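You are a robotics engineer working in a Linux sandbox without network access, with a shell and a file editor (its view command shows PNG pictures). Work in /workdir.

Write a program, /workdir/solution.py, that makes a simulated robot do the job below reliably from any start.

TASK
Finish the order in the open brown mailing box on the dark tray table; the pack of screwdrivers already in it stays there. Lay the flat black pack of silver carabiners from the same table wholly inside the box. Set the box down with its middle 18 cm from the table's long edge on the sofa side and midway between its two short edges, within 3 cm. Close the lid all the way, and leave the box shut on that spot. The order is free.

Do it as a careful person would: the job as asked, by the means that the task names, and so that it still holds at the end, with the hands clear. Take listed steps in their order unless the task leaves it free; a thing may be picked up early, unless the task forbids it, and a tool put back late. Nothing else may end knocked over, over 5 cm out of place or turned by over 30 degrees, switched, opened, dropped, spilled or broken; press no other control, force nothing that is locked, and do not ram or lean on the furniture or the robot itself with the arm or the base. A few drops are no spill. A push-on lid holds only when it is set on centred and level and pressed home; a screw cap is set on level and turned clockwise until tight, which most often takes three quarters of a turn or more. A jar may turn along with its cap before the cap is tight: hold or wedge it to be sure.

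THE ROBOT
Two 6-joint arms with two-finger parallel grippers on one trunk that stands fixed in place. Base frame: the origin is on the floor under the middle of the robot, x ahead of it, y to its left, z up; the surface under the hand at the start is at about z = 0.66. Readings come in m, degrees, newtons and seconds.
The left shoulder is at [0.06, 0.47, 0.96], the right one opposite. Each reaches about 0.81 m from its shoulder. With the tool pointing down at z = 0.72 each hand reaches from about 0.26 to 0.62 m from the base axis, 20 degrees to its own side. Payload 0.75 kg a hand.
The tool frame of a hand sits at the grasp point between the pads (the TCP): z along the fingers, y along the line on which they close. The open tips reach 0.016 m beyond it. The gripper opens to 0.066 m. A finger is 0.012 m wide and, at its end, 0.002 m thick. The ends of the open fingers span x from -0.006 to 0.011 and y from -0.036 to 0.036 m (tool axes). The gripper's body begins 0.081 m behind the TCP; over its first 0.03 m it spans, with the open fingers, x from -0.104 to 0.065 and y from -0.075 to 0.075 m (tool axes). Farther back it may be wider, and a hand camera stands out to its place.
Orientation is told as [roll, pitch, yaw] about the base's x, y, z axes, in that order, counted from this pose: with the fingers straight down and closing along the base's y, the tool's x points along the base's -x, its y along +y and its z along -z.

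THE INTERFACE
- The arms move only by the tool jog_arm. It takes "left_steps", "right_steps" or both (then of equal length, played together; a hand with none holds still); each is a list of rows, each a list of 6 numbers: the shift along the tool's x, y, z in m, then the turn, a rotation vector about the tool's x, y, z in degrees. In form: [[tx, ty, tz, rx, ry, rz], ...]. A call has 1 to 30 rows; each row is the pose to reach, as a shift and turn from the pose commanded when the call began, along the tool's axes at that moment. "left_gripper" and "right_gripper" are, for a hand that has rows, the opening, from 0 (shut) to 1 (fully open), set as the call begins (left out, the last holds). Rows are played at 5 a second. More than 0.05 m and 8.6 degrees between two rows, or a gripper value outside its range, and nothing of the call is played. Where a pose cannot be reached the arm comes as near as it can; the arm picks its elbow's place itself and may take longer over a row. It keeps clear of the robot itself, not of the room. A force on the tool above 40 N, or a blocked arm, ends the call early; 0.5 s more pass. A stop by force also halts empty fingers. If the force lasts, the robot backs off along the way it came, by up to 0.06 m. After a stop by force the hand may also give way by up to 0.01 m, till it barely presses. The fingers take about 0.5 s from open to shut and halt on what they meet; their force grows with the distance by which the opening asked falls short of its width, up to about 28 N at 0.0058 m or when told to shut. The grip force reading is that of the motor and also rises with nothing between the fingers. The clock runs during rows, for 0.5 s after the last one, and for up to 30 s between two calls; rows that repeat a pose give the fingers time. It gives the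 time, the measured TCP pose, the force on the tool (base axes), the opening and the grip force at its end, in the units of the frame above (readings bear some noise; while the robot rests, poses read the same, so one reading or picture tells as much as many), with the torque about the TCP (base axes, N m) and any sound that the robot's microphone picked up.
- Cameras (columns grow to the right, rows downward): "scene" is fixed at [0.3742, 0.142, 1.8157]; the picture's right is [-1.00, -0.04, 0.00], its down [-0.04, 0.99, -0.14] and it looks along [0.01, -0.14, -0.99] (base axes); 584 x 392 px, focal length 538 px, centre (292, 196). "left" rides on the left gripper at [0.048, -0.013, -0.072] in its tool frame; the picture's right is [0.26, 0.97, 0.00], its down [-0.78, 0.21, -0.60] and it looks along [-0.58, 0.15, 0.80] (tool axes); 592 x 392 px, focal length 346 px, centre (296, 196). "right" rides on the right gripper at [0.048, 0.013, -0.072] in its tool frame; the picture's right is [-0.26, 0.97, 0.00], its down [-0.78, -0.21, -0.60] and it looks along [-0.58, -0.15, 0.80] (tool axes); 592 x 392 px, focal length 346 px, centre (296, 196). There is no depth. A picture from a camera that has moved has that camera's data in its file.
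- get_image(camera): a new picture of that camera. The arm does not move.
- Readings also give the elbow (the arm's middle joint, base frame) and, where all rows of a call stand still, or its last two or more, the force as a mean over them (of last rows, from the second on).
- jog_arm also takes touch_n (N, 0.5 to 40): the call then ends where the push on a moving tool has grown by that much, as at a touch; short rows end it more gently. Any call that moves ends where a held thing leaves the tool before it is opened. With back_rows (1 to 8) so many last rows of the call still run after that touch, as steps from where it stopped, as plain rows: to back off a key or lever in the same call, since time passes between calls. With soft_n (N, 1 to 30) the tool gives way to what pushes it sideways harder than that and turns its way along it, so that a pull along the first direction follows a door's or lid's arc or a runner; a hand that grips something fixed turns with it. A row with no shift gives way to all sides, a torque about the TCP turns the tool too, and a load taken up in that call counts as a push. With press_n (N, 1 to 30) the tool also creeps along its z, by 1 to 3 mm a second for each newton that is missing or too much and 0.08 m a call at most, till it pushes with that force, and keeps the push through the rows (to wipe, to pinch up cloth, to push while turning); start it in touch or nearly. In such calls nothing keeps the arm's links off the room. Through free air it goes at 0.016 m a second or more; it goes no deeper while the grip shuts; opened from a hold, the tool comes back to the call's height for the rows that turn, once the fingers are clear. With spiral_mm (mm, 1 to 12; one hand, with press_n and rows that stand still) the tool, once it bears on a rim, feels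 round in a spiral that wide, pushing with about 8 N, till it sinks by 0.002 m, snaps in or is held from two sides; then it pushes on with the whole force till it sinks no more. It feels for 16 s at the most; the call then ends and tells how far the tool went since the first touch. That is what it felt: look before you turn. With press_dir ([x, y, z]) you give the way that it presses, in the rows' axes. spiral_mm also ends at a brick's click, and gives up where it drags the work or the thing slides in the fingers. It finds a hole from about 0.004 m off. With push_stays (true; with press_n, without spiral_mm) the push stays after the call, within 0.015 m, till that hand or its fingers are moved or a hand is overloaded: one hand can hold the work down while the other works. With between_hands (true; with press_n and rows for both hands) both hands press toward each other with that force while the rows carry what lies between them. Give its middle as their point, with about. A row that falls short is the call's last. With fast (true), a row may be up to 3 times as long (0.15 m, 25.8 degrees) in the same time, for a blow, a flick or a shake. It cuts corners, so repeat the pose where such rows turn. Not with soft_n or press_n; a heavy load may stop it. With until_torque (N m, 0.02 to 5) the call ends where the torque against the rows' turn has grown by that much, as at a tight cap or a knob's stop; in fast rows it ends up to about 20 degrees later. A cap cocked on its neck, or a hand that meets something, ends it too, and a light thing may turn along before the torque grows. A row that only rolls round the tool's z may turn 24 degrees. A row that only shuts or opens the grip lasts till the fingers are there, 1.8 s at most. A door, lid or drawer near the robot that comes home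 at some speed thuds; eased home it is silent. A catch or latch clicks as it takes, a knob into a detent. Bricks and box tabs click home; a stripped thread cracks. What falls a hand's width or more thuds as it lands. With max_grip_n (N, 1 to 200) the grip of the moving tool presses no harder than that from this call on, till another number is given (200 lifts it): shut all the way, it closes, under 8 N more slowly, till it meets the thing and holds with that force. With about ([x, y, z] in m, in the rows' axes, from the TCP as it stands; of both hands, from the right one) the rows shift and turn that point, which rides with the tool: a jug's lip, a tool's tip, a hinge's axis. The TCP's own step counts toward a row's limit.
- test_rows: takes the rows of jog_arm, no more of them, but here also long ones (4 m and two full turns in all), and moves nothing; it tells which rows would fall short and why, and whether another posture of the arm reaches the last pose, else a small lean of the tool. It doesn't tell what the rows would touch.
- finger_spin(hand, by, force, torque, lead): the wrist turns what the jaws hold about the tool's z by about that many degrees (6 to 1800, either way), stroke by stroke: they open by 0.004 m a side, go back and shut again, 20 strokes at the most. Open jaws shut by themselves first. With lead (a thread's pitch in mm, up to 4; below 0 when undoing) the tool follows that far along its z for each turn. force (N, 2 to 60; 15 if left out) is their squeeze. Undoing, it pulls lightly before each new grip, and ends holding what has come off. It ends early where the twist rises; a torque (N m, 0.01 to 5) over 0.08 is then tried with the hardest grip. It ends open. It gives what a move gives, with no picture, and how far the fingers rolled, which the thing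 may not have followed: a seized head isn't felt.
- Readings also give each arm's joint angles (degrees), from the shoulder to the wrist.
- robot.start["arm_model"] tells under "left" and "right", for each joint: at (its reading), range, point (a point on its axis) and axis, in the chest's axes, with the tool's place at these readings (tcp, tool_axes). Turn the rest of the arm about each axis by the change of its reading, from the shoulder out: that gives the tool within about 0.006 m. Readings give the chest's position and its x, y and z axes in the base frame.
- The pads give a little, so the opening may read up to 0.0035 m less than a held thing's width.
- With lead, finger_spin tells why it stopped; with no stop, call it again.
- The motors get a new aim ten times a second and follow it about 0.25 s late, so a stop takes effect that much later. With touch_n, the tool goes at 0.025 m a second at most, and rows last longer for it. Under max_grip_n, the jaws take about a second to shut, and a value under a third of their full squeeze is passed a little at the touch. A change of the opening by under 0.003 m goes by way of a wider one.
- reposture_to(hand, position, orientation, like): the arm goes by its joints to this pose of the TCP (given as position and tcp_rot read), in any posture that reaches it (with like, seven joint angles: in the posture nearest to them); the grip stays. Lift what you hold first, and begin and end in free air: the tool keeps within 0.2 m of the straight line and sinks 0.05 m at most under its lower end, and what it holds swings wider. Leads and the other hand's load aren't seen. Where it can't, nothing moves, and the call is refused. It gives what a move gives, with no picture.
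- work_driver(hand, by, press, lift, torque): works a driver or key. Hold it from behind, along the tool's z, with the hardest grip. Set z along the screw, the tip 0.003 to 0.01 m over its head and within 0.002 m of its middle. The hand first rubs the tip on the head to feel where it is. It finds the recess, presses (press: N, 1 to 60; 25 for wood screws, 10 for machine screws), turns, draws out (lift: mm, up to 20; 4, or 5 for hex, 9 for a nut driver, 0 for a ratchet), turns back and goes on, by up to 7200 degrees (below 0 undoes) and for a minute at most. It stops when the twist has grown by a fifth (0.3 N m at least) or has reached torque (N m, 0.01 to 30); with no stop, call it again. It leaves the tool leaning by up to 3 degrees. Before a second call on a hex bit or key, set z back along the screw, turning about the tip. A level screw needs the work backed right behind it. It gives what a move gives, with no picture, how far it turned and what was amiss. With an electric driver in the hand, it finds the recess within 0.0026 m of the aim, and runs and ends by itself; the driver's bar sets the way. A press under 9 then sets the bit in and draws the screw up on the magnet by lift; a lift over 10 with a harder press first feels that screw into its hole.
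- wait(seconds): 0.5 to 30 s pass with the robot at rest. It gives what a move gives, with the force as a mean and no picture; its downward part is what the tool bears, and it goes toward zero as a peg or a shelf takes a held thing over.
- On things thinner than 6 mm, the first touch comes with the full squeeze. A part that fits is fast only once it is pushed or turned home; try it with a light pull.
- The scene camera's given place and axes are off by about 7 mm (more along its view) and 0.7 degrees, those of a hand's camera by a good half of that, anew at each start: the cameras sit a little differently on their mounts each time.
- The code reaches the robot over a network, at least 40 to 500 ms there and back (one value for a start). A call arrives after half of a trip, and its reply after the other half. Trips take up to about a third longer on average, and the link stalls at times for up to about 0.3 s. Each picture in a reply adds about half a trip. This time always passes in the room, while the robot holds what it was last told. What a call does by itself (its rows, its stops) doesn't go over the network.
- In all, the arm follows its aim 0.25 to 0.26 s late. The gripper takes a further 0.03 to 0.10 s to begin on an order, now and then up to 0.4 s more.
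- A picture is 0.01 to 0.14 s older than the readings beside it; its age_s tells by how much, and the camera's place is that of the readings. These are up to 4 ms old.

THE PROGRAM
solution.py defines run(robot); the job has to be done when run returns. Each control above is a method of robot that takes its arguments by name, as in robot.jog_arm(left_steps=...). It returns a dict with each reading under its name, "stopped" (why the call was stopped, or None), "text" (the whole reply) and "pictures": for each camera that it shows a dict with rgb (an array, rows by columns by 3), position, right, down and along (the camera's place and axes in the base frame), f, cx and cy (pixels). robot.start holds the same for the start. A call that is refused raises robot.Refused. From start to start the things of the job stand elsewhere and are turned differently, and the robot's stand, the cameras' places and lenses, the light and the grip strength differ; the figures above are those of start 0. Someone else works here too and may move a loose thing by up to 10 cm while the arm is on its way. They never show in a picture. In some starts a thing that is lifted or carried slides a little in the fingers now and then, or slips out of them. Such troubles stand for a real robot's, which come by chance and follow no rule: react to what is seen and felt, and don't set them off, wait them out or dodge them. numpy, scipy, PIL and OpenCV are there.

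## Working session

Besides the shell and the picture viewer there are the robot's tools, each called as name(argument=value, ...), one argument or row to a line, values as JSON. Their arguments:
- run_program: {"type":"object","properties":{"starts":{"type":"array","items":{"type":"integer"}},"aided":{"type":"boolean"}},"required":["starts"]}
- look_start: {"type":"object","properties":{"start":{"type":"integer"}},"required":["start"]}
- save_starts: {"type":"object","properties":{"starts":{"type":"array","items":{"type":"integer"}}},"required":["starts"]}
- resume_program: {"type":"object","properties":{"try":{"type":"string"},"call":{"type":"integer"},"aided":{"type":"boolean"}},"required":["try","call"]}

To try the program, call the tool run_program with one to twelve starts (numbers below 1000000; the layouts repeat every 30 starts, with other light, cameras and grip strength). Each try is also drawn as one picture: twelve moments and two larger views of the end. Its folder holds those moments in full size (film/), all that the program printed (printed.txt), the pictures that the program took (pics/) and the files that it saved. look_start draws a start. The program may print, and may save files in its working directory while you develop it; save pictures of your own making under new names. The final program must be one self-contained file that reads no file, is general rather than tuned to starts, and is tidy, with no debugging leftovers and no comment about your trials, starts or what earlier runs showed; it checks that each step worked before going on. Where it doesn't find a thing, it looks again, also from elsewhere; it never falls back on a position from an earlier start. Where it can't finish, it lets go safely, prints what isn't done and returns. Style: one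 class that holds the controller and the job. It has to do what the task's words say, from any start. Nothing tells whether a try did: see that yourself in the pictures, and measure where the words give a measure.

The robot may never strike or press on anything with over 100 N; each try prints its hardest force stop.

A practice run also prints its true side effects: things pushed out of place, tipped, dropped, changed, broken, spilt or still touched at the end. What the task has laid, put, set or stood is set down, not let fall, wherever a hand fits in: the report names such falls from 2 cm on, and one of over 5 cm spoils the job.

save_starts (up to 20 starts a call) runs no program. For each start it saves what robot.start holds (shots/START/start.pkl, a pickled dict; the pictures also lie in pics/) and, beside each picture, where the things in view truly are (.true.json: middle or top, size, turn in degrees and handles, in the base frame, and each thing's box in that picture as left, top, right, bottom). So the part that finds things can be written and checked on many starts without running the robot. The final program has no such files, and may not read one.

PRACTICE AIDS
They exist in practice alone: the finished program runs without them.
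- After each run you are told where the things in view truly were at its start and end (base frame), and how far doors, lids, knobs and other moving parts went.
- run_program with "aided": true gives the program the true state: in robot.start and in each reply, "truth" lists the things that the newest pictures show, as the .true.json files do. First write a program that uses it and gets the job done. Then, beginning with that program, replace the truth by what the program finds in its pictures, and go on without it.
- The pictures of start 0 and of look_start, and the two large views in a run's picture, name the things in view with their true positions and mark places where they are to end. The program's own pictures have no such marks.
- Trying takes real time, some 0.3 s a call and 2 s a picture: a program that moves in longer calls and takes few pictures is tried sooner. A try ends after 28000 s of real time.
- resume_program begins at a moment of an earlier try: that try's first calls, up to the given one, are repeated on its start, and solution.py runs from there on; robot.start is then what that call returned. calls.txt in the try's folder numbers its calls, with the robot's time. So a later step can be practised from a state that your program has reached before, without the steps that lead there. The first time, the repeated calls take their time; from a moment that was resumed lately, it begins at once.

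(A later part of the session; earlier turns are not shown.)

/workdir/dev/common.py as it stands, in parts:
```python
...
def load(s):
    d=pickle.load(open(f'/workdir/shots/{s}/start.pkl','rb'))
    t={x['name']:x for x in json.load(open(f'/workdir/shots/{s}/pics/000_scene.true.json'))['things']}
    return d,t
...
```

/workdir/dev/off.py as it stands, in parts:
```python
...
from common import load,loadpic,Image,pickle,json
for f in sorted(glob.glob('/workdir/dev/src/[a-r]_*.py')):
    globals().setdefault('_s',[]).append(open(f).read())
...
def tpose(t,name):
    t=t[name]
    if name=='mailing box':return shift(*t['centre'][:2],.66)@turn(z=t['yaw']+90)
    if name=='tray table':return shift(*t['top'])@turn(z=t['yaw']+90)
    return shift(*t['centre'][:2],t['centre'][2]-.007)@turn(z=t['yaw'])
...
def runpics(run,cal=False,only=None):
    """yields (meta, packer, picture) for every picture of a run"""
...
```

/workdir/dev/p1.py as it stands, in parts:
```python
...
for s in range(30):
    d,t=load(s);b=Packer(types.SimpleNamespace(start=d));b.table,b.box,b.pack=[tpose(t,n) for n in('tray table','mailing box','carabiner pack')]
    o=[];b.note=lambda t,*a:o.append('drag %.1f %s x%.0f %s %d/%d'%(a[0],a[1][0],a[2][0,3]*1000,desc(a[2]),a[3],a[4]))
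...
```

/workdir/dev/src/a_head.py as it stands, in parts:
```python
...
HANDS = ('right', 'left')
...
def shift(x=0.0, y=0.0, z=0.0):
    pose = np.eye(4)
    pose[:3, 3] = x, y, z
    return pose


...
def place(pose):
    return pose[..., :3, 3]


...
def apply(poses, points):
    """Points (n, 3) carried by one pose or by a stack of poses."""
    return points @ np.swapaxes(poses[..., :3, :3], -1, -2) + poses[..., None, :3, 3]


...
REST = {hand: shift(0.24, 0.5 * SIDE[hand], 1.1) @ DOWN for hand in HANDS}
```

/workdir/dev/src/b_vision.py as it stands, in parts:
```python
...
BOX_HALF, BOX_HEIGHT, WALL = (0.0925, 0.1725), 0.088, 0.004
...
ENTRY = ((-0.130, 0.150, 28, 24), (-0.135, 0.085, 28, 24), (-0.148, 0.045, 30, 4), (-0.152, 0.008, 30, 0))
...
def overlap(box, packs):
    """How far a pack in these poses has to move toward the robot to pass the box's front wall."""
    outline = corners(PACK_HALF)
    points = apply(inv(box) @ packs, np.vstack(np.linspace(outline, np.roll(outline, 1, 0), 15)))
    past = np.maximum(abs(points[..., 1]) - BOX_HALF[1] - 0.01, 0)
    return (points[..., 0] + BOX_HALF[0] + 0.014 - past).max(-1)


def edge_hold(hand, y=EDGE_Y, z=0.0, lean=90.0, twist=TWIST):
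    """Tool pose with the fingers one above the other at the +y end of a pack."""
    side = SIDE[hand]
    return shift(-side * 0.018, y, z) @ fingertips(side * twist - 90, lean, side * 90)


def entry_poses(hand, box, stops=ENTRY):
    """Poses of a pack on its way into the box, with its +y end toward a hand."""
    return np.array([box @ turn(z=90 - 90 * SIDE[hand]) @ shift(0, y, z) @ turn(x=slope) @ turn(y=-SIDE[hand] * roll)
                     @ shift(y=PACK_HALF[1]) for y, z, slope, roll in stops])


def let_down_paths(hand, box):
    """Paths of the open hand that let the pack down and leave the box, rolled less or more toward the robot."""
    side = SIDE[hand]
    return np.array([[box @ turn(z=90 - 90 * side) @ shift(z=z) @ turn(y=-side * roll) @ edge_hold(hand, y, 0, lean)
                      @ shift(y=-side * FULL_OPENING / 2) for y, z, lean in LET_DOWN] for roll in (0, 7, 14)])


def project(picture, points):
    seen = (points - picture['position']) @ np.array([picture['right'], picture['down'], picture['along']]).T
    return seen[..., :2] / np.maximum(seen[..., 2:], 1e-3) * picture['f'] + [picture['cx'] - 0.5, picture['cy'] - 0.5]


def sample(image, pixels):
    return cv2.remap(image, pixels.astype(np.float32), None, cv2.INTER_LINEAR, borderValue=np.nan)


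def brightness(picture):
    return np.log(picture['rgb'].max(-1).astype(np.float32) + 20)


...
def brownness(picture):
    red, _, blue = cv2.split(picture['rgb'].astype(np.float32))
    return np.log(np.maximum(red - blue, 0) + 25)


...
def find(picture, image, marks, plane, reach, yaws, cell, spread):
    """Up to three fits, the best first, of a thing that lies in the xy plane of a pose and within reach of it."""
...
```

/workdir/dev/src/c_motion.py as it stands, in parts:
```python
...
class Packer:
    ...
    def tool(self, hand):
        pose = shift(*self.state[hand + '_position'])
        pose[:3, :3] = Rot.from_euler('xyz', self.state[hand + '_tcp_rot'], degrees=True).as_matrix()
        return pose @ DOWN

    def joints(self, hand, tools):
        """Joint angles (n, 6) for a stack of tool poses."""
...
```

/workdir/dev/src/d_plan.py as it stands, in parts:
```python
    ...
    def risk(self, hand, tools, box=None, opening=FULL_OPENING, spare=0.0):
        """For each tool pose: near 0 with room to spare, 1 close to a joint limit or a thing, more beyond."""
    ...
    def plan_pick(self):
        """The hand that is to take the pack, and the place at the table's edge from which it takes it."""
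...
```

```bash
cd /workdir/runs; for s in 9 7; do echo == $s; grep -v '^$' 023_start$s/printed.txt | grep -v 'repost\|1.1 \]' | awk '/ drag /{f=1} / lay /{f=0} f' | cut -c1-135; done; grep -A22 'pressed t' 023_start9/printed.txt | grep -v 'joint ang\|elbow\|chest\|right_\|#\|torque' | cut -c1-250 | head -14
```

```text
== 9
* 8 drag 1.114 right [0.005 0.018 0.016 y-90 t170] 27 27 
  #11 t35 right to [0.313 0.003 0.764] err mm [ 2.2 -2.2 -5.6] 0.3 deg F [-10.6, -20.7, 4.6] op 0.046 
* 12 sight [0.306 -0.056 0.656 y-178 t3] 0.558 0.519 right ERR [ -3. -12.  -2.] yaw 1.2
  #13 t39 right to [ 0.304 -0.075  0.702] err mm [-3.1 -4.2 -9.3] 1.1 deg F [9.5, 17.3, -11.2] op 0.046 
  #14 t40 right to [ 0.304 -0.075  0.702] err mm [ 0.6 -0.4 -0.2] 0.5 deg F [-1.7, -2.7, -8.5] op 0.046 
* 15 sight [0.310 -0.056 0.657 y-179 t1] 0.533 0.269 right ERR [ -2. -10.  -4.] yaw 0.2
  #16 t43 right to [ 0.306 -0.075  0.683] err mm [-0.6 -3.5 -1.5] 0.5 deg F [-8.4, -16.6, 12.1] op 0.0462 
  #17 t45 right to [ 0.306 -0.075  0.683] err mm [ 0.3 -0.2 -1.5] 0.2 deg F [-9.0, -17.6, 9.2] op 0.046 
* 17 offset [-0.0087 -0.0087 -0.0037] 
  TEXT 18 ['stopped in row 6 (right hand): the force on the tool passed its limit at 40 N (the readings are from after the stop); the c
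  #18 t47 right to [ 0.306 -0.074  0.669] err mm [ 3.   4.6 12.3] 0.9 deg F [-1.9, -2.9, 2.8] op 0.0462 STOP
  TEXT 20 ['stopped in row 11 (right hand): the held thing left the tool; the commanded pose is now the measured one']
  #20 t52 right to [ 0.334 -0.328  0.682] err mm [ -9.8 175.2  13. ] 2.1 deg F [-7.5, -11.3, 4.9] op 0.0 STOP
  #22 t55 right to [ 0.325 -0.152  0.736] err mm [3.6 5.2 5.6] 1.1 deg F [9.2, 13.0, -10.9] op 0.0456 
* 25 box [0.532 -0.043 0.660 y0 t0] 0.860 1.000 ERR [ 4. -1.  0.] yaw 0.0
* 25 pack [0.330 -0.080 0.660 y-179 t0] 0.480 1.000 ERR [ 6. -1.  0.] yaw -0.3
* 25 step right [-0.110 -0.257 0.000 y180 t0] [-0.135 -0.030 0.000 y-179 t0] 0.051 
* 25 drag 1.114 right [0.005 0.018 0.016 y-90 t170] 23 23 
  #28 t77 right to [ 0.325 -0.029  0.764] err mm [-5.4 -7.4 -9. ] 1.7 deg F [2.6, 5.1, 4.6] op 0.0456 
* 29 sight [0.317 -0.087 0.657 y-179 t4] 0.571 0.471 right ERR [ -1. -11.  -2.] yaw 0.0
  #30 t81 right to [ 0.315 -0.107  0.703] err mm [ 0.9  0.7 -0.2] 0.4 deg F [9.7, 15.8, -10.2] op 0.0456 
* 31 sight [0.321 -0.089 0.656 y-179 t2] 0.539 0.271 right ERR [ -2. -10.  -4.] yaw -0.5
  #32 t84 right to [ 0.317 -0.107  0.682] err mm [ 0.6  2.7 -0.1] 0.6 deg F [-7.6, -12.4, 8.2] op 0.0456 
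  #33 t86 right to [ 0.317 -0.107  0.682] err mm [-0.3 -0.3 -1.3] 0.1 deg F [8.2, 13.9, -12.2] op 0.0456 
* 33 offset [-0.0088 -0.0089 -0.0039] 
  TEXT 34 ["stopped in row 4 (right hand): the force on the tool changed by as much as was asked; the commanded pose now lies on the ro
  #34 t88 right to [ 0.317 -0.107  0.668] err mm [ 1.8  2.  12.4] 0.6 deg F [4.6, 9.2, -0.1] op 0.0458 STOP
  #36 t95 right to [ 0.332 -0.333  0.682] err mm [0.9 1.9 7.6] 0.6 deg F [10.0, 7.4, -14.0] op 0.031 
  #38 t99 right to [ 0.333 -0.33   0.73 ] err mm [3.2 1.3 8.3] 1.0 deg F [8.8, 7.3, -11.2] op 0.046 
* 41 box [0.532 -0.043 0.660 y0 t0] 0.860 1.000 ERR [ 4. -1.  0.] yaw 0.0
* 41 pack [0.346 -0.305 0.660 y-179 t0] 0.541 1.000 ERR [ 7. -1.  0.] yaw 0.4
* 41 step right [-0.110 -0.257 0.000 y180 t0] [-0.119 -0.256 0.000 y-179 t0] -0.034 
== 7
* 8 drag 1.318 right [0.005 0.018 0.016 y-90 t170] 24 24 
  #11 t31 right to [ 0.301 -0.027  0.764] err mm [-0.8 -0.8 -3.9] 0.4 deg F [-8.0, -16.7, 4.6] op 0.0461 
* 12 sight [0.286 -0.078 0.659 y165 t2] 0.583 0.467 right ERR [ 2. -9. -1.] yaw -1.9
  #13 t35 right to [ 0.278 -0.095  0.705] err mm [-3.9 -4.7 -6.8] 0.9 deg F [5.3, 12.2, -9.9] op 0.0461 
  #14 t36 right to [ 0.278 -0.095  0.705] err mm [-0.5 -1.8 -1.4] 0.4 deg F [-1.8, -1.3, -8.5] op 0.0461 
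  #15 t37 right to [ 0.278 -0.095  0.705] err mm [1.1 0.5 0.3] 0.3 deg F [1.8, 2.8, -8.5] op 0.0461 
* 16 sight [0.287 -0.077 0.658 y166 t1] 0.599 0.269 right ERR [-1. -7. -2.] yaw -0.5
  #17 t40 right to [ 0.278 -0.094  0.684] err mm [-2.  -2.7 -2.3] 0.8 deg F [-5.5, -11.4, 8.3] op 0.0461 
  #18 t41 right to [ 0.278 -0.094  0.684] err mm [ 0.4 -0.3 -0.3] 0.2 deg F [-0.5, -1.5, -7.6] op 0.0461 
* 18 offset [-0.0078  0.0006 -0.0019] 
  TEXT 19 ["stopped in row 5 (right hand): the force on the tool changed by as much as was asked; the commanded pose now lies on the ro
  #19 t43 right to [ 0.278 -0.094  0.67 ] err mm [ 1.5  2.3 10.4] 0.6 deg F [0.9, 4.0, -0.4] op 0.0461 STOP
  TEXT 21 ['stopped in row 11 (right hand): the held thing left the tool; the commanded pose is now the measured one']
  #21 t47 right to [ 0.295 -0.332  0.682] err mm [ -5.2 156.2  11.4] 8.9 deg F [-5.8, -7.4, 2.9] op 0.0 STOP
  #23 t52 right to [ 0.29  -0.175  0.734] err mm [4.6 7.  6. ] 1.0 deg F [8.7, 9.0, -11.4] op 0.0461 
* 26 box [0.520 -0.038 0.660 y0 t0] 0.799 1.000 ERR [ 6. -5.  0.] yaw 0.3
* 26 pack [0.303 -0.120 0.660 y170 t0] 0.610 1.000 ERR [ 7. -8.  0.] yaw -0.0
* 26 step right [-0.110 -0.257 0.000 y180 t0] [-0.112 -0.062 0.000 y169 t0] 0.061 
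* 26 drag 1.180 right [0.005 0.018 0.016 y-90 t170] 20 20 
  #28 t71 right to [ 0.307 -0.069  0.764] err mm [ 0.3 -2.1 -0.5] 0.2 deg F [-7.7, -14.2, 5.0] op 0.0461 
* 29 sight [0.294 -0.120 0.658 y169 t1] 0.615 0.474 right ERR [ 1. -9. -2.] yaw -0.9
  #30 t74 right to [ 0.287 -0.137  0.705] err mm [ 1.1  2.7 -0.2] 0.4 deg F [0.4, 3.9, 5.5] op 0.0461 
  #31 t76 right to [ 0.287 -0.137  0.705] err mm [ 1.1 -0.7 -1.7] 0.2 deg F [6.9, 11.3, -7.9] op 0.0461 
  #32 t76 right to [ 0.287 -0.137  0.705] err mm [ 0.6 -0.8 -1.5] 0.1 deg F [5.1, 5.5, -9.2] op 0.0461 
* 33 sight [0.296 -0.119 0.658 y169 t1] 0.631 0.261 right ERR [ 0. -7. -2.] yaw -1.3
  #34 t79 right to [ 0.288 -0.136  0.685] err mm [-0.   1.3  1.9] 0.7 deg F [-5.2, -10.6, 7.4] op 0.0461 
  #35 t80 right to [ 0.288 -0.136  0.685] err mm [-0.   1.   0.1] 0.2 deg F [-4.1, -7.3, 7.4] op 0.0461 
* 35 offset [-0.0074  0.0008 -0.0017] 
  #36 t82 right to [ 0.288 -0.136  0.671] err mm [ 2.4  2.3 10.1] 1.1 deg F [-10.6, -17.9, 26.6] op 0.0464 
  #38 t88 right to [ 0.297 -0.327  0.682] err mm [ 0.7  0.  -0.3] 0.3 deg F [5.8, 7.6, -12.1] op 0.0306 
  #40 t92 right to [ 0.298 -0.327  0.721] err mm [ 0.2  0.8 -0.4] 0.5 deg F [8.6, 4.0, -13.0] op 0.0464 
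* 43 box [0.520 -0.038 0.660 y0 t0] 0.799 1.000 ERR [ 6. -5.  0.] yaw 0.3
* 43 pack [0.310 -0.313 0.660 y-178 t0] 0.499 1.000 ERR [ 8. -9.  0.] yaw 1.0
* 43 step right [-0.110 -0.257 0.000 y180 t0] [-0.106 -0.256 0.000 y-179 t0] -0.024 
* 90 pressed t: 244.2
left_position: [0.2386, 0.4999, 1.0982]
left_tcp_rot: [-0.2, 0.4, 0.0]
left_wrist_force: [0.1, 0.0, 0.4]
left_mean force: [0.07, -0.04, 0.1]
left_opening: 0.0659
left_finger_force: 0.0
right joints allow a turn about the tool's z of: [190.0, -160.0]
stops so far: 1, the hardest at 40 N 
--
* 96 pressed t: 260.3
left_position: [0.2386, 0.4999, 1.0982]
left_tcp_rot: [-0.2, 0.4, 0.0]
left_wrist_force: [-0.8, -1.2, 0.4]
```

```bash
cd /workdir/runs; for s in 13; do echo == $s; grep -v '^$' 023_start$s/printed.txt | grep -v 'repost\|1.1 \]' | awk '/ drag /{f++} f==1' | cut -c1-135;  grep  'error' 023_start$s/printed.txt;done; grep -B3 -A3 'TEXT 17\|TEXT 45' 023_start5/printed.txt | cut -c1-200
```

```text
== 13
* 8 drag 2.818 left [0.005 0.023 0.015 y90 t150] 39 39 
  #11 t32 left to [ 0.278 -0.081  0.74 ] err mm [-2.6  1.9 -7.4] 1.1 deg F [1.7, -2.5, 4.8] op 0.0461 
* 12 sight [0.298 -0.169 0.657 y11 t5] 0.432 0.643 left ERR [12.  9. -1.] yaw 3.8
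  #13 t39 left to [ 0.302 -0.145  0.702] err mm [ 0.8 -0.6  3.8] 0.4 deg F [-12.0, 23.7, 7.0] op 0.0461 
  #14 t40 left to [ 0.302 -0.145  0.702] err mm [-2.5  1.3 -2.3] 0.6 deg F [2.8, -4.5, 3.9] op 0.0461 
  #15 t41 left to [ 0.302 -0.145  0.702] err mm [-2.2  0.6 -2. ] 0.3 deg F [-11.0, 22.8, 8.1] op 0.0461 
* 16 sight [0.294 -0.172 0.661 y10 t4] 0.436 0.513 left ERR [10.  8.  0.] yaw 3.2
  TEXT 17 ['left hand out of reach, approached as far as the arm can: row 2 (row 2: joint 2 at its end (1 is at the shoulder); short by
  #17 t43 left to [ 0.297 -0.148  0.686] err mm [-0.4  2.5  5.6] 0.5 deg F [-10.6, 22.3, 9.4] op 0.0461 STOP
* 17 offset [ 0.0114 -0.0076  0.0006] 
  TEXT 18 ['left hand out of reach, approached as far as the arm can: row 2 (row 2: joint 2 at its end (1 is at the shoulder); short by
  #18 t45 left to [ 0.296 -0.148  0.672] err mm [ 1.2 -1.7 22.6] 0.9 deg F [-8.4, 19.0, 7.9] op 0.0461 STOP
  #21 t50 left to [ 0.298 -0.152  0.736] err mm [ 1.  -3.7  3. ] 0.7 deg F [11.9, -25.3, -10.9] op 0.0456 
* 25 box [0.543 -0.020 0.660 y-0 t0] 0.789 1.000 ERR [-4. 12.  0.] yaw -0.2
* 25 pack [0.283 -0.165 0.660 y7 t0] 0.518 1.000 ERR [-3. 15.  0.] yaw -0.0
* 25 step left [-0.110 0.257 0.000 y-12 t0] [-0.119 -0.128 0.000 y7 t0] 0.057 
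* 83 error [-0.1201 -0.0166] 
* 94 error [ 0.0117 -0.02  ] 
* 102 error [ 0.0119 -0.0138] 
* 110 error [ 0.012  -0.0126] 
* 119 error [ 0.012  -0.0126] 
* 127 error [ 0.0121 -0.012 ] 
* 137 error [ 0.0003 -0.0115] 
* 160 error [-0.0014 -0.0132] 
  #14 t36 right to [ 0.295 -0.141  0.684] err mm [ 0.6 -1.1 -0.1] 0.2 deg F [-6.6, -10.7, 7.7] op 0.051 
* 14 offset [-0.0157  0.0193 -0.0024] 
  #15 t38 right to [ 0.295 -0.141  0.67 ] err mm [1.6 1.8 9. ] 0.4 deg F [-10.8, -17.5, 29.6] op 0.0523 
  TEXT 17 ['right hand out of reach, approached as far as the arm can: row 20 (row 20: joint 2 at its end (1 is at the shoulder); short by 0.009 m and 0.0 degrees)']
  #17 t44 right to [0.299 0.067 0.68 ] err mm [ -0.9 -12.5   0. ] 0.9 deg F [-11.5, -30.5, 9.0] op 0.0373 STOP
  #19 t47 right to [0.297 0.055 0.72 ] err mm [ 0.1 -0.2 -4.2] 0.1 deg F [13.3, 26.4, -11.2] op 0.0513 
  #21 t56 right to [ 0.24 -0.5   1.1 ] err mm [-7.7  1.4 -5.2] 1.4 deg F [11.1, -1.3, 8.3] op 0.0513 
--
  #42 t109 right to [ 0.586 -0.284  0.783] err mm [-1.3 -2.1 -0.6] 0.1 deg F [-3.6, -1.0, 5.2] op 0.066 
  #43 t111 right to [ 0.586 -0.284  0.723] err mm [-3.  -0.9 -2.8] 0.3 deg F [-19.5, -4.5, 7.6] op 0.066 
  #44 t112 right to [ 0.586 -0.284  0.723] err mm [-0.3 -0.1 -1. ] 0.3 deg F [-23.3, -4.7, 7.3] op 0.066 
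  TEXT 45 ['right hand out of reach, approached as far as the arm can: row 25 (row 25: joint 2 at its end (1 is at the shoulder); short by 0.007 m and 0.0 degrees)']
  #45 t118 right to [ 0.586 -0.114  0.723] err mm [ -0.  -10.6   0. ] 0.7 deg F [-30.7, -15.1, 7.2] op 0.066 STOP
  #46 t120 right to [ 0.586 -0.136  0.783] err mm [-1.5  3.6  6.5] 0.5 deg F [25.7, 12.6, -8.6] op 0.066 
  #47 t126 right to [ 0.24 -0.5   1.1 ] err mm [-3.5 -3.9 -1.7] 1.2 deg F [8.7, -3.1, 6.0] op 0.066 
```

```bash
cd /workdir/runs; for d in 023_*; do grep -v '^$' $d/printed.txt | grep -v TEXT | grep -B1 -A1 'offset' | grep '#' | grep -v 'op 0.06' | awk -v d=$d '{print substr(d,10), $0}' | sed 's/to \[.* \(0\.[0-9]*\) *\] err/\1 err/' | cut -c1-110 | paste - - | sed 's/  */ /g; s/err mm//g; s/op 0.0[0-9]*//g; s/[0-9.]* deg//g;s/#[0-9]* t[0-9]*//g'; done; grep -h 'error\|\* [0-9]* box' 023_start{3,7,10}/printed.txt | grep -B1 error | grep -v '^--' | paste - - | cut -c1-130
```

```text
0  right 0.683  [-0.4 -1.2 -0.8]  F [-6.0, -11.7, 7.6]  	0  right 0.669  [ 2.8 4.6 10.9]  F [2.0, 3.8, 0.8]  STOP
10  left 0.68  [ 0.2 0.1 -0. ]  F [-11.5, 17.5, 8.5]  	10  left 0.666  [ 2.3 -4. 10. ]  F [-11.0, 18.6, 18.6]  
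12  right 0.684  [-1.2 -2.7 -3.7]  F [12.2, 19.2, -11.5]  	12  right 0.67  [ 0.5 0.6 10.4]  F [10.5, 16.6, -2.8]  STOP
13  left 0.686  [-0.4 2.5 5.6]  F [-10.6, 22.3, 9.4]  STOP	13  left 0.672  [ 1.2 -1.7 22.6]  F [-8.4, 19.0, 7.9]  STOP
13  left 0.686  [2.5 1.8 7.2]  F [2.0, -4.5, 4.5]  STOP	13  left 0.672  [ 1.7 -1.3 20.5]  F [3.1, -7.3, 3.1]  STOP
13  left 0.685  [ 0. -0.6 -0.3]  F [-12.0, 22.5, 9.0]  	13  left 0.671  [ 2.3 -2.1 13.1]  F [-0.7, 2.3, 6.3]  STOP
2  left 0.684  [-0.2 1.8 0.4]  F [-5.9, 12.7, 7.4]  	2  left 0.67  [ 3.4 -6.6 12.6]  F [-6.6, 18.7, 18.3]  
3  left 0.687  [ 1.6 -0.2 -0.1]  F [-6.8, 12.2, 8.2]  	3  left 0.673  [ 2.8 -4.8 11.6]  F [-9.5, 21.5, 18.4]  
4  left 0.682  [ 0.4 0.8 -0.5]  F [-6.0, 13.0, 6.9]  	4  left 0.668  [ 2.4 -3.2 9.9]  F [-7.1, 17.4, 21.0]  
5  right 0.684  [ 0.6 -1.1 -0.1]  F [-6.6, -10.7, 7.7]  	5  right 0.67  [1.6 1.8 9. ]  F [-10.8, -17.5, 29.6]  
5  left 0.681  [-0.1 -0.4 1.2]  F [2.6, -2.4, -8.5]  	5  left 0.667  [ 1.2 -2.7 9.3]  F [4.6, -7.1, -2.1]  STOP
6  right 0.68  [-1. 0.2 -0.5]  F [3.9, 11.5, -10.3]  	6  right 0.666  [-1.5 -1.7 11.4]  F [-4.8, -11.8, 1.5]  STOP
7  right 0.684  [ 0.4 -0.3 -0.3]  F [-0.5, -1.5, -7.6]  	7  right 0.67  [ 1.5 2.3 10.4]  F [0.9, 4.0, -0.4]  STOP
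7  right 0.685  [-0. 1. 0.1]  F [-4.1, -7.3, 7.4]  	7  right 0.671  [ 2.4 2.3 10.1]  F [-10.6, -17.9, 26.6]  
8  left 0.685  [ 0.2 -1. -0.8]  F [-0.3, 2.7, 4.8]  	8  left 0.671  [ 2.4 -4.1 9.1]  F [-9.1, 17.2, 18.2]  
9  right 0.683  [ 0.3 -0.2 -1.5]  F [-9.0, -17.6, 9.2]  	9  right 0.669  [ 3. 4.6 12.3]  F [-1.9, -2.9, 2.8]  STOP
9  right 0.682  [-0.3 -0.3 -1.3]  F [8.2, 13.9, -12.2]  	9  right 0.668  [ 1.8 2. 12.4]  F [4.6, 9.2, -0.1]  STOP
* 49 box [0.531 0.025 0.660 y0 t0] 0.749 1.000 ERR [ 1. -5.  0.] yaw 0.3	* 49 error [-0.1047  0.02  ] 
* 60 box [0.432 0.020 0.660 y-2 t0] 0.811 1.000 ERR [ 1. -5.  0.] yaw -0.1	* 60 error [-0.0068  0.0249] 
* 69 box [0.433 0.039 0.660 y-2 t0] 0.806 1.000 ERR [ 1. -4.  0.] yaw 0.2	* 69 error [-0.007   0.0063] 
* 92 box [0.434 0.039 0.660 y-2 t0] 0.874 1.000 ERR [ 1. -3.  0.] yaw 0.1	* 92 error [-0.0083  0.0062] 
* 69 box [0.520 -0.038 0.660 y0 t0] 0.792 1.000 ERR [ 6. -5.  0.] yaw 0.1	* 69 error [-0.0855 -0.0178] 
* 79 box [0.441 -0.039 0.660 y0 t0] 0.827 1.000 ERR [ 5. -6.  0.] yaw 0.1	* 79 error [-0.0066 -0.0175] 
* 88 box [0.442 -0.072 0.660 y-1 t0] 0.812 1.000 ERR [ 5. -6.  0.] yaw 0.4	* 88 error [-0.0079  0.0153] 
* 96 box [0.442 -0.058 0.660 y-0 t0] 0.822 1.000 ERR [ 5. -5.  0.] yaw -0.2	* 96 error [-0.0076  0.0018] 
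* 120 box [0.444 -0.056 0.660 y-0 t0] 0.712 1.000 ERR [ 5. -5.  0.] yaw -0.1	* 120 error [-0.0095  0.0003] 
* 51 box [0.508 0.026 0.660 y1 t0] 0.629 1.000 ERR [ 4. -6.  0.] yaw 0.1	* 51 error [-0.0834  0.0177] 
* 61 box [0.416 0.034 0.660 y8 t0] 0.655 1.000 ERR [ 2. -7.  0.] yaw 0.3	* 61 error [0.0095 0.0072] 
* 84 box [0.422 0.034 0.660 y9 t0] 0.558 1.000 ERR [ 7. -5.  0.] yaw 1.1	* 84 error [0.0035 0.0079] 
```

```bash
cd /workdir/runs; for d in 022_* 023_*; do echo -n "$d: "; grep -h '^\* [0-9]* \(sight\|pack\|aim\)' $d/printed.txt | awk '/ aim /{printf "A(%s %s %s) ", $4,$5,$7; next} / pack /{printf "P%.2f ", $9; next} {printf "%s%.2f/%.2f ", substr($11,1,1),$9,$10}' | tr -d '['; echo; done; grep -h 'platform' 023_*/printed.txt | cut -c1-100
```

```text
022_start1: P0.64 r0.61/0.61 r0.71/0.17 P0.65 r0.60/0.65 r0.60/0.30 P0.63 r0.49/0.81 s0.63/0.96 A(-0.007 -0.020 y-4) s0.62/0.97 A(-0.001 -0.000 y0) P0.56 
022_start19: P0.36 l0.54/0.64 l0.48/0.52 P0.61 l0.59/0.53 l0.61/0.32 P0.62 l0.53/0.51 s0.58/0.94 A(-0.007 -0.011 y-3) s0.57/0.94 A(-0.006 0.000 y-1) P0.65 
023_start0: P0.46 r0.71/0.35 r0.73/0.32 P0.46 r0.52/0.62 s0.62/0.96 A(-0.013 -0.003 y-3) s0.65/0.95 A(0.002 -0.001 y1) P0.62 
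023_start10: P0.43 l0.54/0.60 l0.46/0.53 P0.57 l0.55/0.46 s0.54/0.92 A(-0.001 0.012 y-8) s0.55/0.92 A(-0.005 0.001 y-1) P0.62 
023_start12: P0.43 r0.49/0.71 r0.49/0.52 P0.34 P0.34 r0.56/0.57 l0.51/0.76 s0.51/0.82 A(-0.005 0.015 y-3) s0.53/0.82 A(-0.006 0.000 y-1) P0.57 
023_start13: P0.52 l0.43/0.64 l0.44/0.51 P0.52 l0.41/0.68 l0.44/0.50 P0.54 l0.51/0.49 l0.43/0.53 P0.62 l0.55/0.70 s0.57/0.92 A(0.007 0.011 y7) s0.61/0.92 A(0.002 -0.000 y0) P0.63 
023_start2: P0.39 l0.51/0.48 l0.43/0.49 P0.61 l0.54/0.64 s0.59/0.94 A(-0.007 -0.007 y0) P0.68 
023_start3: P0.72 l0.49/0.64 l0.51/0.53 P0.69 l0.51/0.71 s0.65/0.96 A(-0.001 -0.017 y-0) s0.64/0.96 A(-0.003 -0.001 y-1) P0.62 
023_start4: P0.66 l0.49/0.60 l0.62/0.31 P0.61 l0.54/0.52 s0.60/0.95 A(0.002 -0.020 y-3) s0.60/0.95 A(-0.003 0.005 y-0) P0.63 
023_start5: P0.61 r0.55/0.81 r0.58/0.36 P0.64 l0.62/0.68 l0.73/0.31 P0.60 P0.59 l0.54/0.50 s0.61/0.95 A(0.018 -0.018 y-2) s0.62/0.95 A(-0.001 0.003 y1) P0.61 
023_start6: P0.62 r0.64/0.41 r0.62/0.29 P0.53 r0.53/0.64 s0.61/0.95 A(-0.003 -0.010 y1) P0.55 
023_start7: P0.64 r0.58/0.47 r0.60/0.27 P0.61 r0.61/0.47 r0.63/0.26 P0.50 r0.51/0.55 s0.62/0.94 A(-0.015 0.003 y-4) s0.62/0.94 A(0.002 -0.001 y1) P0.60 
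023_start8: P0.66 l0.56/0.68 l0.57/0.31 P0.65 l0.56/0.68 l0.59/0.50 P0.58 l0.53/0.57 s0.54/0.91 A(0.008 0.014 y2) s0.56/0.92 A(-0.003 -0.004 y-1) P0.60 
023_start9: P0.56 r0.56/0.52 r0.53/0.27 P0.48 r0.57/0.47 r0.54/0.27 P0.54 r0.51/0.66 s0.62/0.95 A(-0.006 -0.003 y-3) P0.63 
* 7 platform [0.0055 0.     0.    ] 0.595 [ 0.0003 -0.0008 -0.0071] 
* 7 platform [-0.0182  0.      0.    ] 0.605 [-0.0001  0.0003  0.0032] 
* 7 platform [-0.012  0.     0.   ] 0.557 [0.0004 0.0008 0.0124] 
* 7 platform [-0.0131  0.      0.    ] 0.480 [-0.0004  0.0001 -0.0044] 
* 7 platform [-0.0088  0.      0.    ] 0.524 [-0.      0.0009  0.0097] 
* 7 platform [-0.0145  0.      0.    ] 0.503 [-0.0026 -0.0007  0.0087] 
* 7 platform [-0.0128  0.      0.    ] 0.474 [-0.0003 -0.0004  0.0112] 
* 7 platform [-0.0238  0.      0.    ] 0.356 [-0.0007 -0.0043  0.0193] 
* 7 platform [-0.0117  0.      0.    ] 0.595 [ 0.0011 -0.0027 -0.0164] 
* 7 platform [-0.0097  0.      0.    ] 0.631 [-0.0003  0.0008  0.0078] 
* 7 platform [-0.0047  0.      0.    ] 0.393 [-0.0001 -0.0003 -0.0072] 
* 7 platform [-0.0113  0.      0.    ] 0.578 [-0.      0.0003  0.0016] 
```

```bash
cd /workdir/dev; python3 p1.py 11; cat > /tmp/a.py <<'E'
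import sys;sys.path.insert(0,'/workdir/dev')
from off import *
d,t=load(11);b=Packer(types.SimpleNamespace(start=d));b.table,b.box,b.pack=[tpose(t,n) for n in('tray table','mailing box','carabiner pack')]
print(place(inv(b.table)@b.box),place(inv(b.table)@b.pack),{k:v.get('centre') for k,v in t.items()})
h,E=b.plan_pick();b.pack=E
for bx in(.08,.11,.14):
  for by in(-.1,-.13,-.15,-.17,-.19):
    B=b.table@shift(bx,by);o=[]
    for hand in('left','right'):
        held=entry_poses(hand,B,ENTRY[::3])@edge_hold(hand);emp=let_down_paths(hand,B)
        o+=[b.risk(hand,held,B,0).round(1),b.risk(hand,emp,B).max(1).min().round(1)]
        if hand=='left':J=np.degrees(b.joints(hand,np.array([*held,emp[0,-2],emp[0,-1]])))
    print(bx,by,'ov %.3f'%overlap(B,E),*o[:2],J[:,2].round(),J[:,3].round(),J[:,4].round())
E
python3 /tmp/a.py
```

```text
11 right 147 | m65 | drag 1.6 l x-46 90/0 24/24 | pick 0.3 | lay 10689.8 [0. 0.] | other 186.2 [ 0.02 -0.02] | sh 1.5 | sh 0.0 | meet [0.337 0.125 0.86 ] 180 0.0
[0.111 0.008 0.   ] [-0.095 -0.129  0.   ] {'carabiner pack': [0.276, 0.165, 0.667], 'mailing box': [0.325, 0.407, 0.704], 'tray table': None, 'mailing box lid': [0.403, 0.485, 0.855], 'tape measure card': [0.689, -0.548, 0.806], 'tape measure': [0.656, -0.581, 0.822]}
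0.08 -0.1 ov 0.029 [  5777.5 651742.9] 21963.1 [156. 144. 140. 145.] [-163. -176. -166. -128.] [53. 75. 23. 10.]
0.08 -0.13 ov 0.029 [  42887.5 1670647.6] 9043.7 [150. 138. 134. 140.] [-168. -178. -167. -129.] [51. 68. 18.  7.]
0.08 -0.15 ov 0.029 [ 116773.3 2788858.6] 4950.7 [147. 135. 131. 136.] [-171. -180. -167. -127.] [49. 64. 15.  6.]
0.08 -0.17 ov 0.029 [ 266590.5 2433789.7] 2636.3 [143. 131. 127. 132.] [-173.  179. -167. -119.] [47. 60. 12.  4.]
0.08 -0.19 ov 0.029 [ 536429.1 1607718.3] 1343.9 [139. 127. 123. 128.] [-175.  178. -167. -101.] [45. 57. 10.  3.]
0.11 -0.1 ov -0.001 [   49.1 25469.1] 4133.5 [152. 141. 137. 142.] [-150. -167. -155. -108.] [53. 72. 21. 12.]
0.11 -0.13 ov -0.001 [  550.9 87165. ] 10350.8 [148. 137. 132. 137.] [-157. -170. -155. -107.] [50. 66. 17. 10.]
0.11 -0.15 ov -0.001 [  1926.9 169257.2] 17141.0 [144. 133. 128. 134.] [-160. -172. -154. -103.] [49. 62. 14.  8.]
0.11 -0.17 ov -0.001 [  5470.6 301055.3] 26571.8 [141. 130. 124. 130.] [-163. -174. -152.  -95.] [47. 59. 11.  7.]
0.11 -0.19 ov -0.001 [ 13234.9 501798.5] 18695.8 [137. 126. 121. 126.] [-165. -175. -148.  -83.] [45. 55.  9.  6.]
0.14 -0.1 ov -0.031 [   1.1 1369.6] 192.7 [149. 139. 134. 139.] [-140. -159. -142.  -95.] [53. 68. 19. 15.]
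0.14 -0.13 ov -0.031 [  13.  5516.5] 500.1 [144. 134. 129. 134.] [-147. -163. -141.  -92.] [50. 63. 15. 13.]
0.14 -0.15 ov -0.031 [   50.3 11802.2] 827.6 [141. 131. 125. 131.] [-150. -165. -138.  -89.] [48. 60. 13. 11.]
0.14 -0.17 ov -0.031 [  159.  22799.3] 1250.4 [138. 127. 122. 127.] [-154. -167. -134.  -83.] [47. 57. 11. 10.]
0.14 -0.19 ov -0.031 [  425.5 40625.9] 1738.4 [134. 124. 118. 123.] [-156. -168. -127.  -74.] [45. 54.  9.  9.]
```

```bash
cd /workdir; python3 -c "
from PIL import Image
im=Image.open('shots/11/pics/000_scene.png');im.resize((876,588)).save('/tmp/s11.png')"
```

```text
(no output)
```

View /tmp/s11.png

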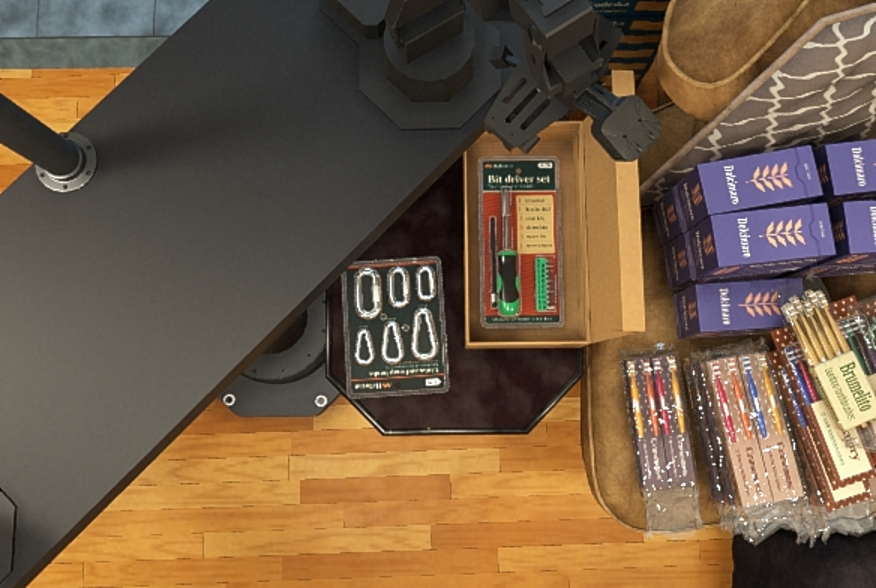

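```bash
cd /workdir/dev; cat > /tmp/a.py <<'E'
import sys;sys.path.insert(0,'/workdir/dev')
from off import *
d,t=load(11);print(d['arm_model']['left']['range'],d['arm_model']['left']['at'],np.array(d['arm_model']['left']['axis']).round(2).tolist());b=Packer(types.SimpleNamespace(start=d))
for h in HANDS:print(d[h+'_joint angles'],np.degrees(b.joints(h,b.tool(h)[None])),np.degrees(b.joints(h,REST[h][None])))
for m,b,p in runpics('../runs/023_start13',only=lambda m:m['tag'] in('pinched','down','off')):
    print(m['state']['left_joint angles'],np.degrees(b.joints('left',b.tool('left')[None])).round())
for m,b,p in runpics('../runs/023_start9',only=lambda m:m['tag'] in('pinched','down','off')):
    print(m['state']['right_joint angles'],np.degrees(b.joints('right',b.tool('right')[None])).round(),m['state']['left_joint angles'])
for r in sorted(glob.glob('../runs/023_*')):
  o=[]
  for m,b,p in runpics(r,only=lambda m:m['cam']=='scene' and any(f[0]=='box' for f in m.get('fits',[]))):
    B=m['fits'][0][1][0]
    g=np.array(list(product(np.linspace(-.07,.07,15),np.linspace(-.15,.15,31),[BOX_HEIGHT])))
    v=sample(brownness(p),project(p,apply(B,g))[None]);o.append('%.1f'%np.nanmedian(v));last=p,m
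  p,m=last
  f=find(p,brightness(p),pack_marks,m['table'],.33,range(0,360,4),.002,(.005,.005,0,0,0,2))+find(p,brightness(p),pack_marks,m['box']@shift(z=.04),.2,range(0,360,4),.002,(.005,.005,.015,9,9,2))
  print(r[-8:],*o,'false:',*['%.2f/%.1f'%x[1:] for x in f[::3]])
E
python3 /tmp/a.py
```

```text
[[-175.0, 175.0], [-104.0, 70.0], [0.0, 0.0], [2.0, 178.0], [-175.0, 175.0], [-105.0, 126.0], [-175.0, 175.0]] [12.18, -23.17, 0.0, 98.98, -0.07, 104.39, 12.01] [[0.0, 0.0, -1.0], [0.21, 0.98, 0.0], [0.0, 0.0, 0.0], [0.21, 0.98, 0.0], [-0.95, 0.2, -0.25], [0.21, 0.98, 0.0], [0.0, -0.0, 1.0]]
[0.0, -3.9, 0.0, 99.0, 0.1, 85.3, -0.1] [[ -0.008 -82.722  87.778   0.1    85.344  -0.116]] [[  -9.462 -111.539  100.884   -0.     100.655   -9.462]]
[12.2, -23.2, 0.0, 99.0, -0.1, 104.4, 12.0] [[ -12.175 -101.964   87.734    0.079  104.349  -12.055]] [[   9.462 -111.539  100.884    0.     100.655    9.462]]
[1.6, 50.3, 0.0, 130.8, 88.1, 69.2, -90.8] [[ -2. -28. 120. -88.  69.  91.]]
[34.3, 65.8, 0.0, 55.7, 80.9, 43.4, -23.9] [[-34. -13.  45. -81.  43.  24.]]
[38.3, 61.6, 0.0, 57.4, 21.9, 37.0, 33.5] [[-38. -17.  46. -22.  37. -34.]]
[-20.0, 52.8, 0.0, 130.5, 80.6, 68.4, -91.9] [[-20. -26. 119.  81.  68. -92.]] [-9.7, -32.8, 0.0, 112.5, 0.2, 100.8, -9.8]
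[29.5, 55.0, 0.0, 81.3, 95.5, 43.2, -44.6] [[ 29. -24.  70.  96.  43. -45.]] [-9.7, -32.8, 0.0, 112.5, 0.1, 100.8, -9.7]
[32.7, 50.7, 0.0, 80.9, 34.4, 28.3, 16.1] [[ 33. -28.  70.  34.  28.  16.]] [-9.7, -32.8, 0.0, 112.5, 0.1, 100.8, -9.7]
3_start0 4.5 4.5 4.1 4.1 4.0 5.2 5.1 false: 0.12/1.0 0.11/1.0
_start10 4.3 4.3 3.6 3.6 4.9 4.9 false: 0.12/1.0 0.11/1.0
_start12 4.4 4.4 4.4 3.8 3.8 5.0 5.0 false: 0.12/1.0 0.10/1.0
_start13 4.3 4.3 4.3 4.3 3.7 3.6 3.6 3.6 3.6 3.6 3.6 4.9 4.9 false: 0.12/1.0 0.09/1.0
3_start2 4.5 4.5 3.9 3.9 5.0 5.0 false: 0.12/1.0 0.12/1.0
3_start3 4.6 4.6 3.8 3.8 3.8 5.1 5.0 false: 0.13/1.0 0.10/1.0
3_start4 4.5 4.5 3.8 3.8 5.1 5.1 false: 0.13/1.0 0.14/1.0
3_start5 4.5 4.5 4.5 4.5 3.7 3.7 3.7 3.7 5.0 5.0 false: 0.17/1.0 0.10/1.0
3_start6 4.3 4.3 3.8 3.8 3.8 5.0 5.0 false: 0.12/1.0 0.08/1.0
3_start7 4.3 4.3 4.3 3.8 3.7 3.7 3.7 5.0 4.9 false: 0.12/1.0 0.12/1.0
3_start8 4.3 4.3 4.3 3.6 3.6 4.9 4.9 false: 0.11/1.0 0.09/1.0
3_start9 4.4 4.4 4.4 3.6 3.6 5.0 4.9 4.9 false: 0.12/1.0 0.11/1.0
```

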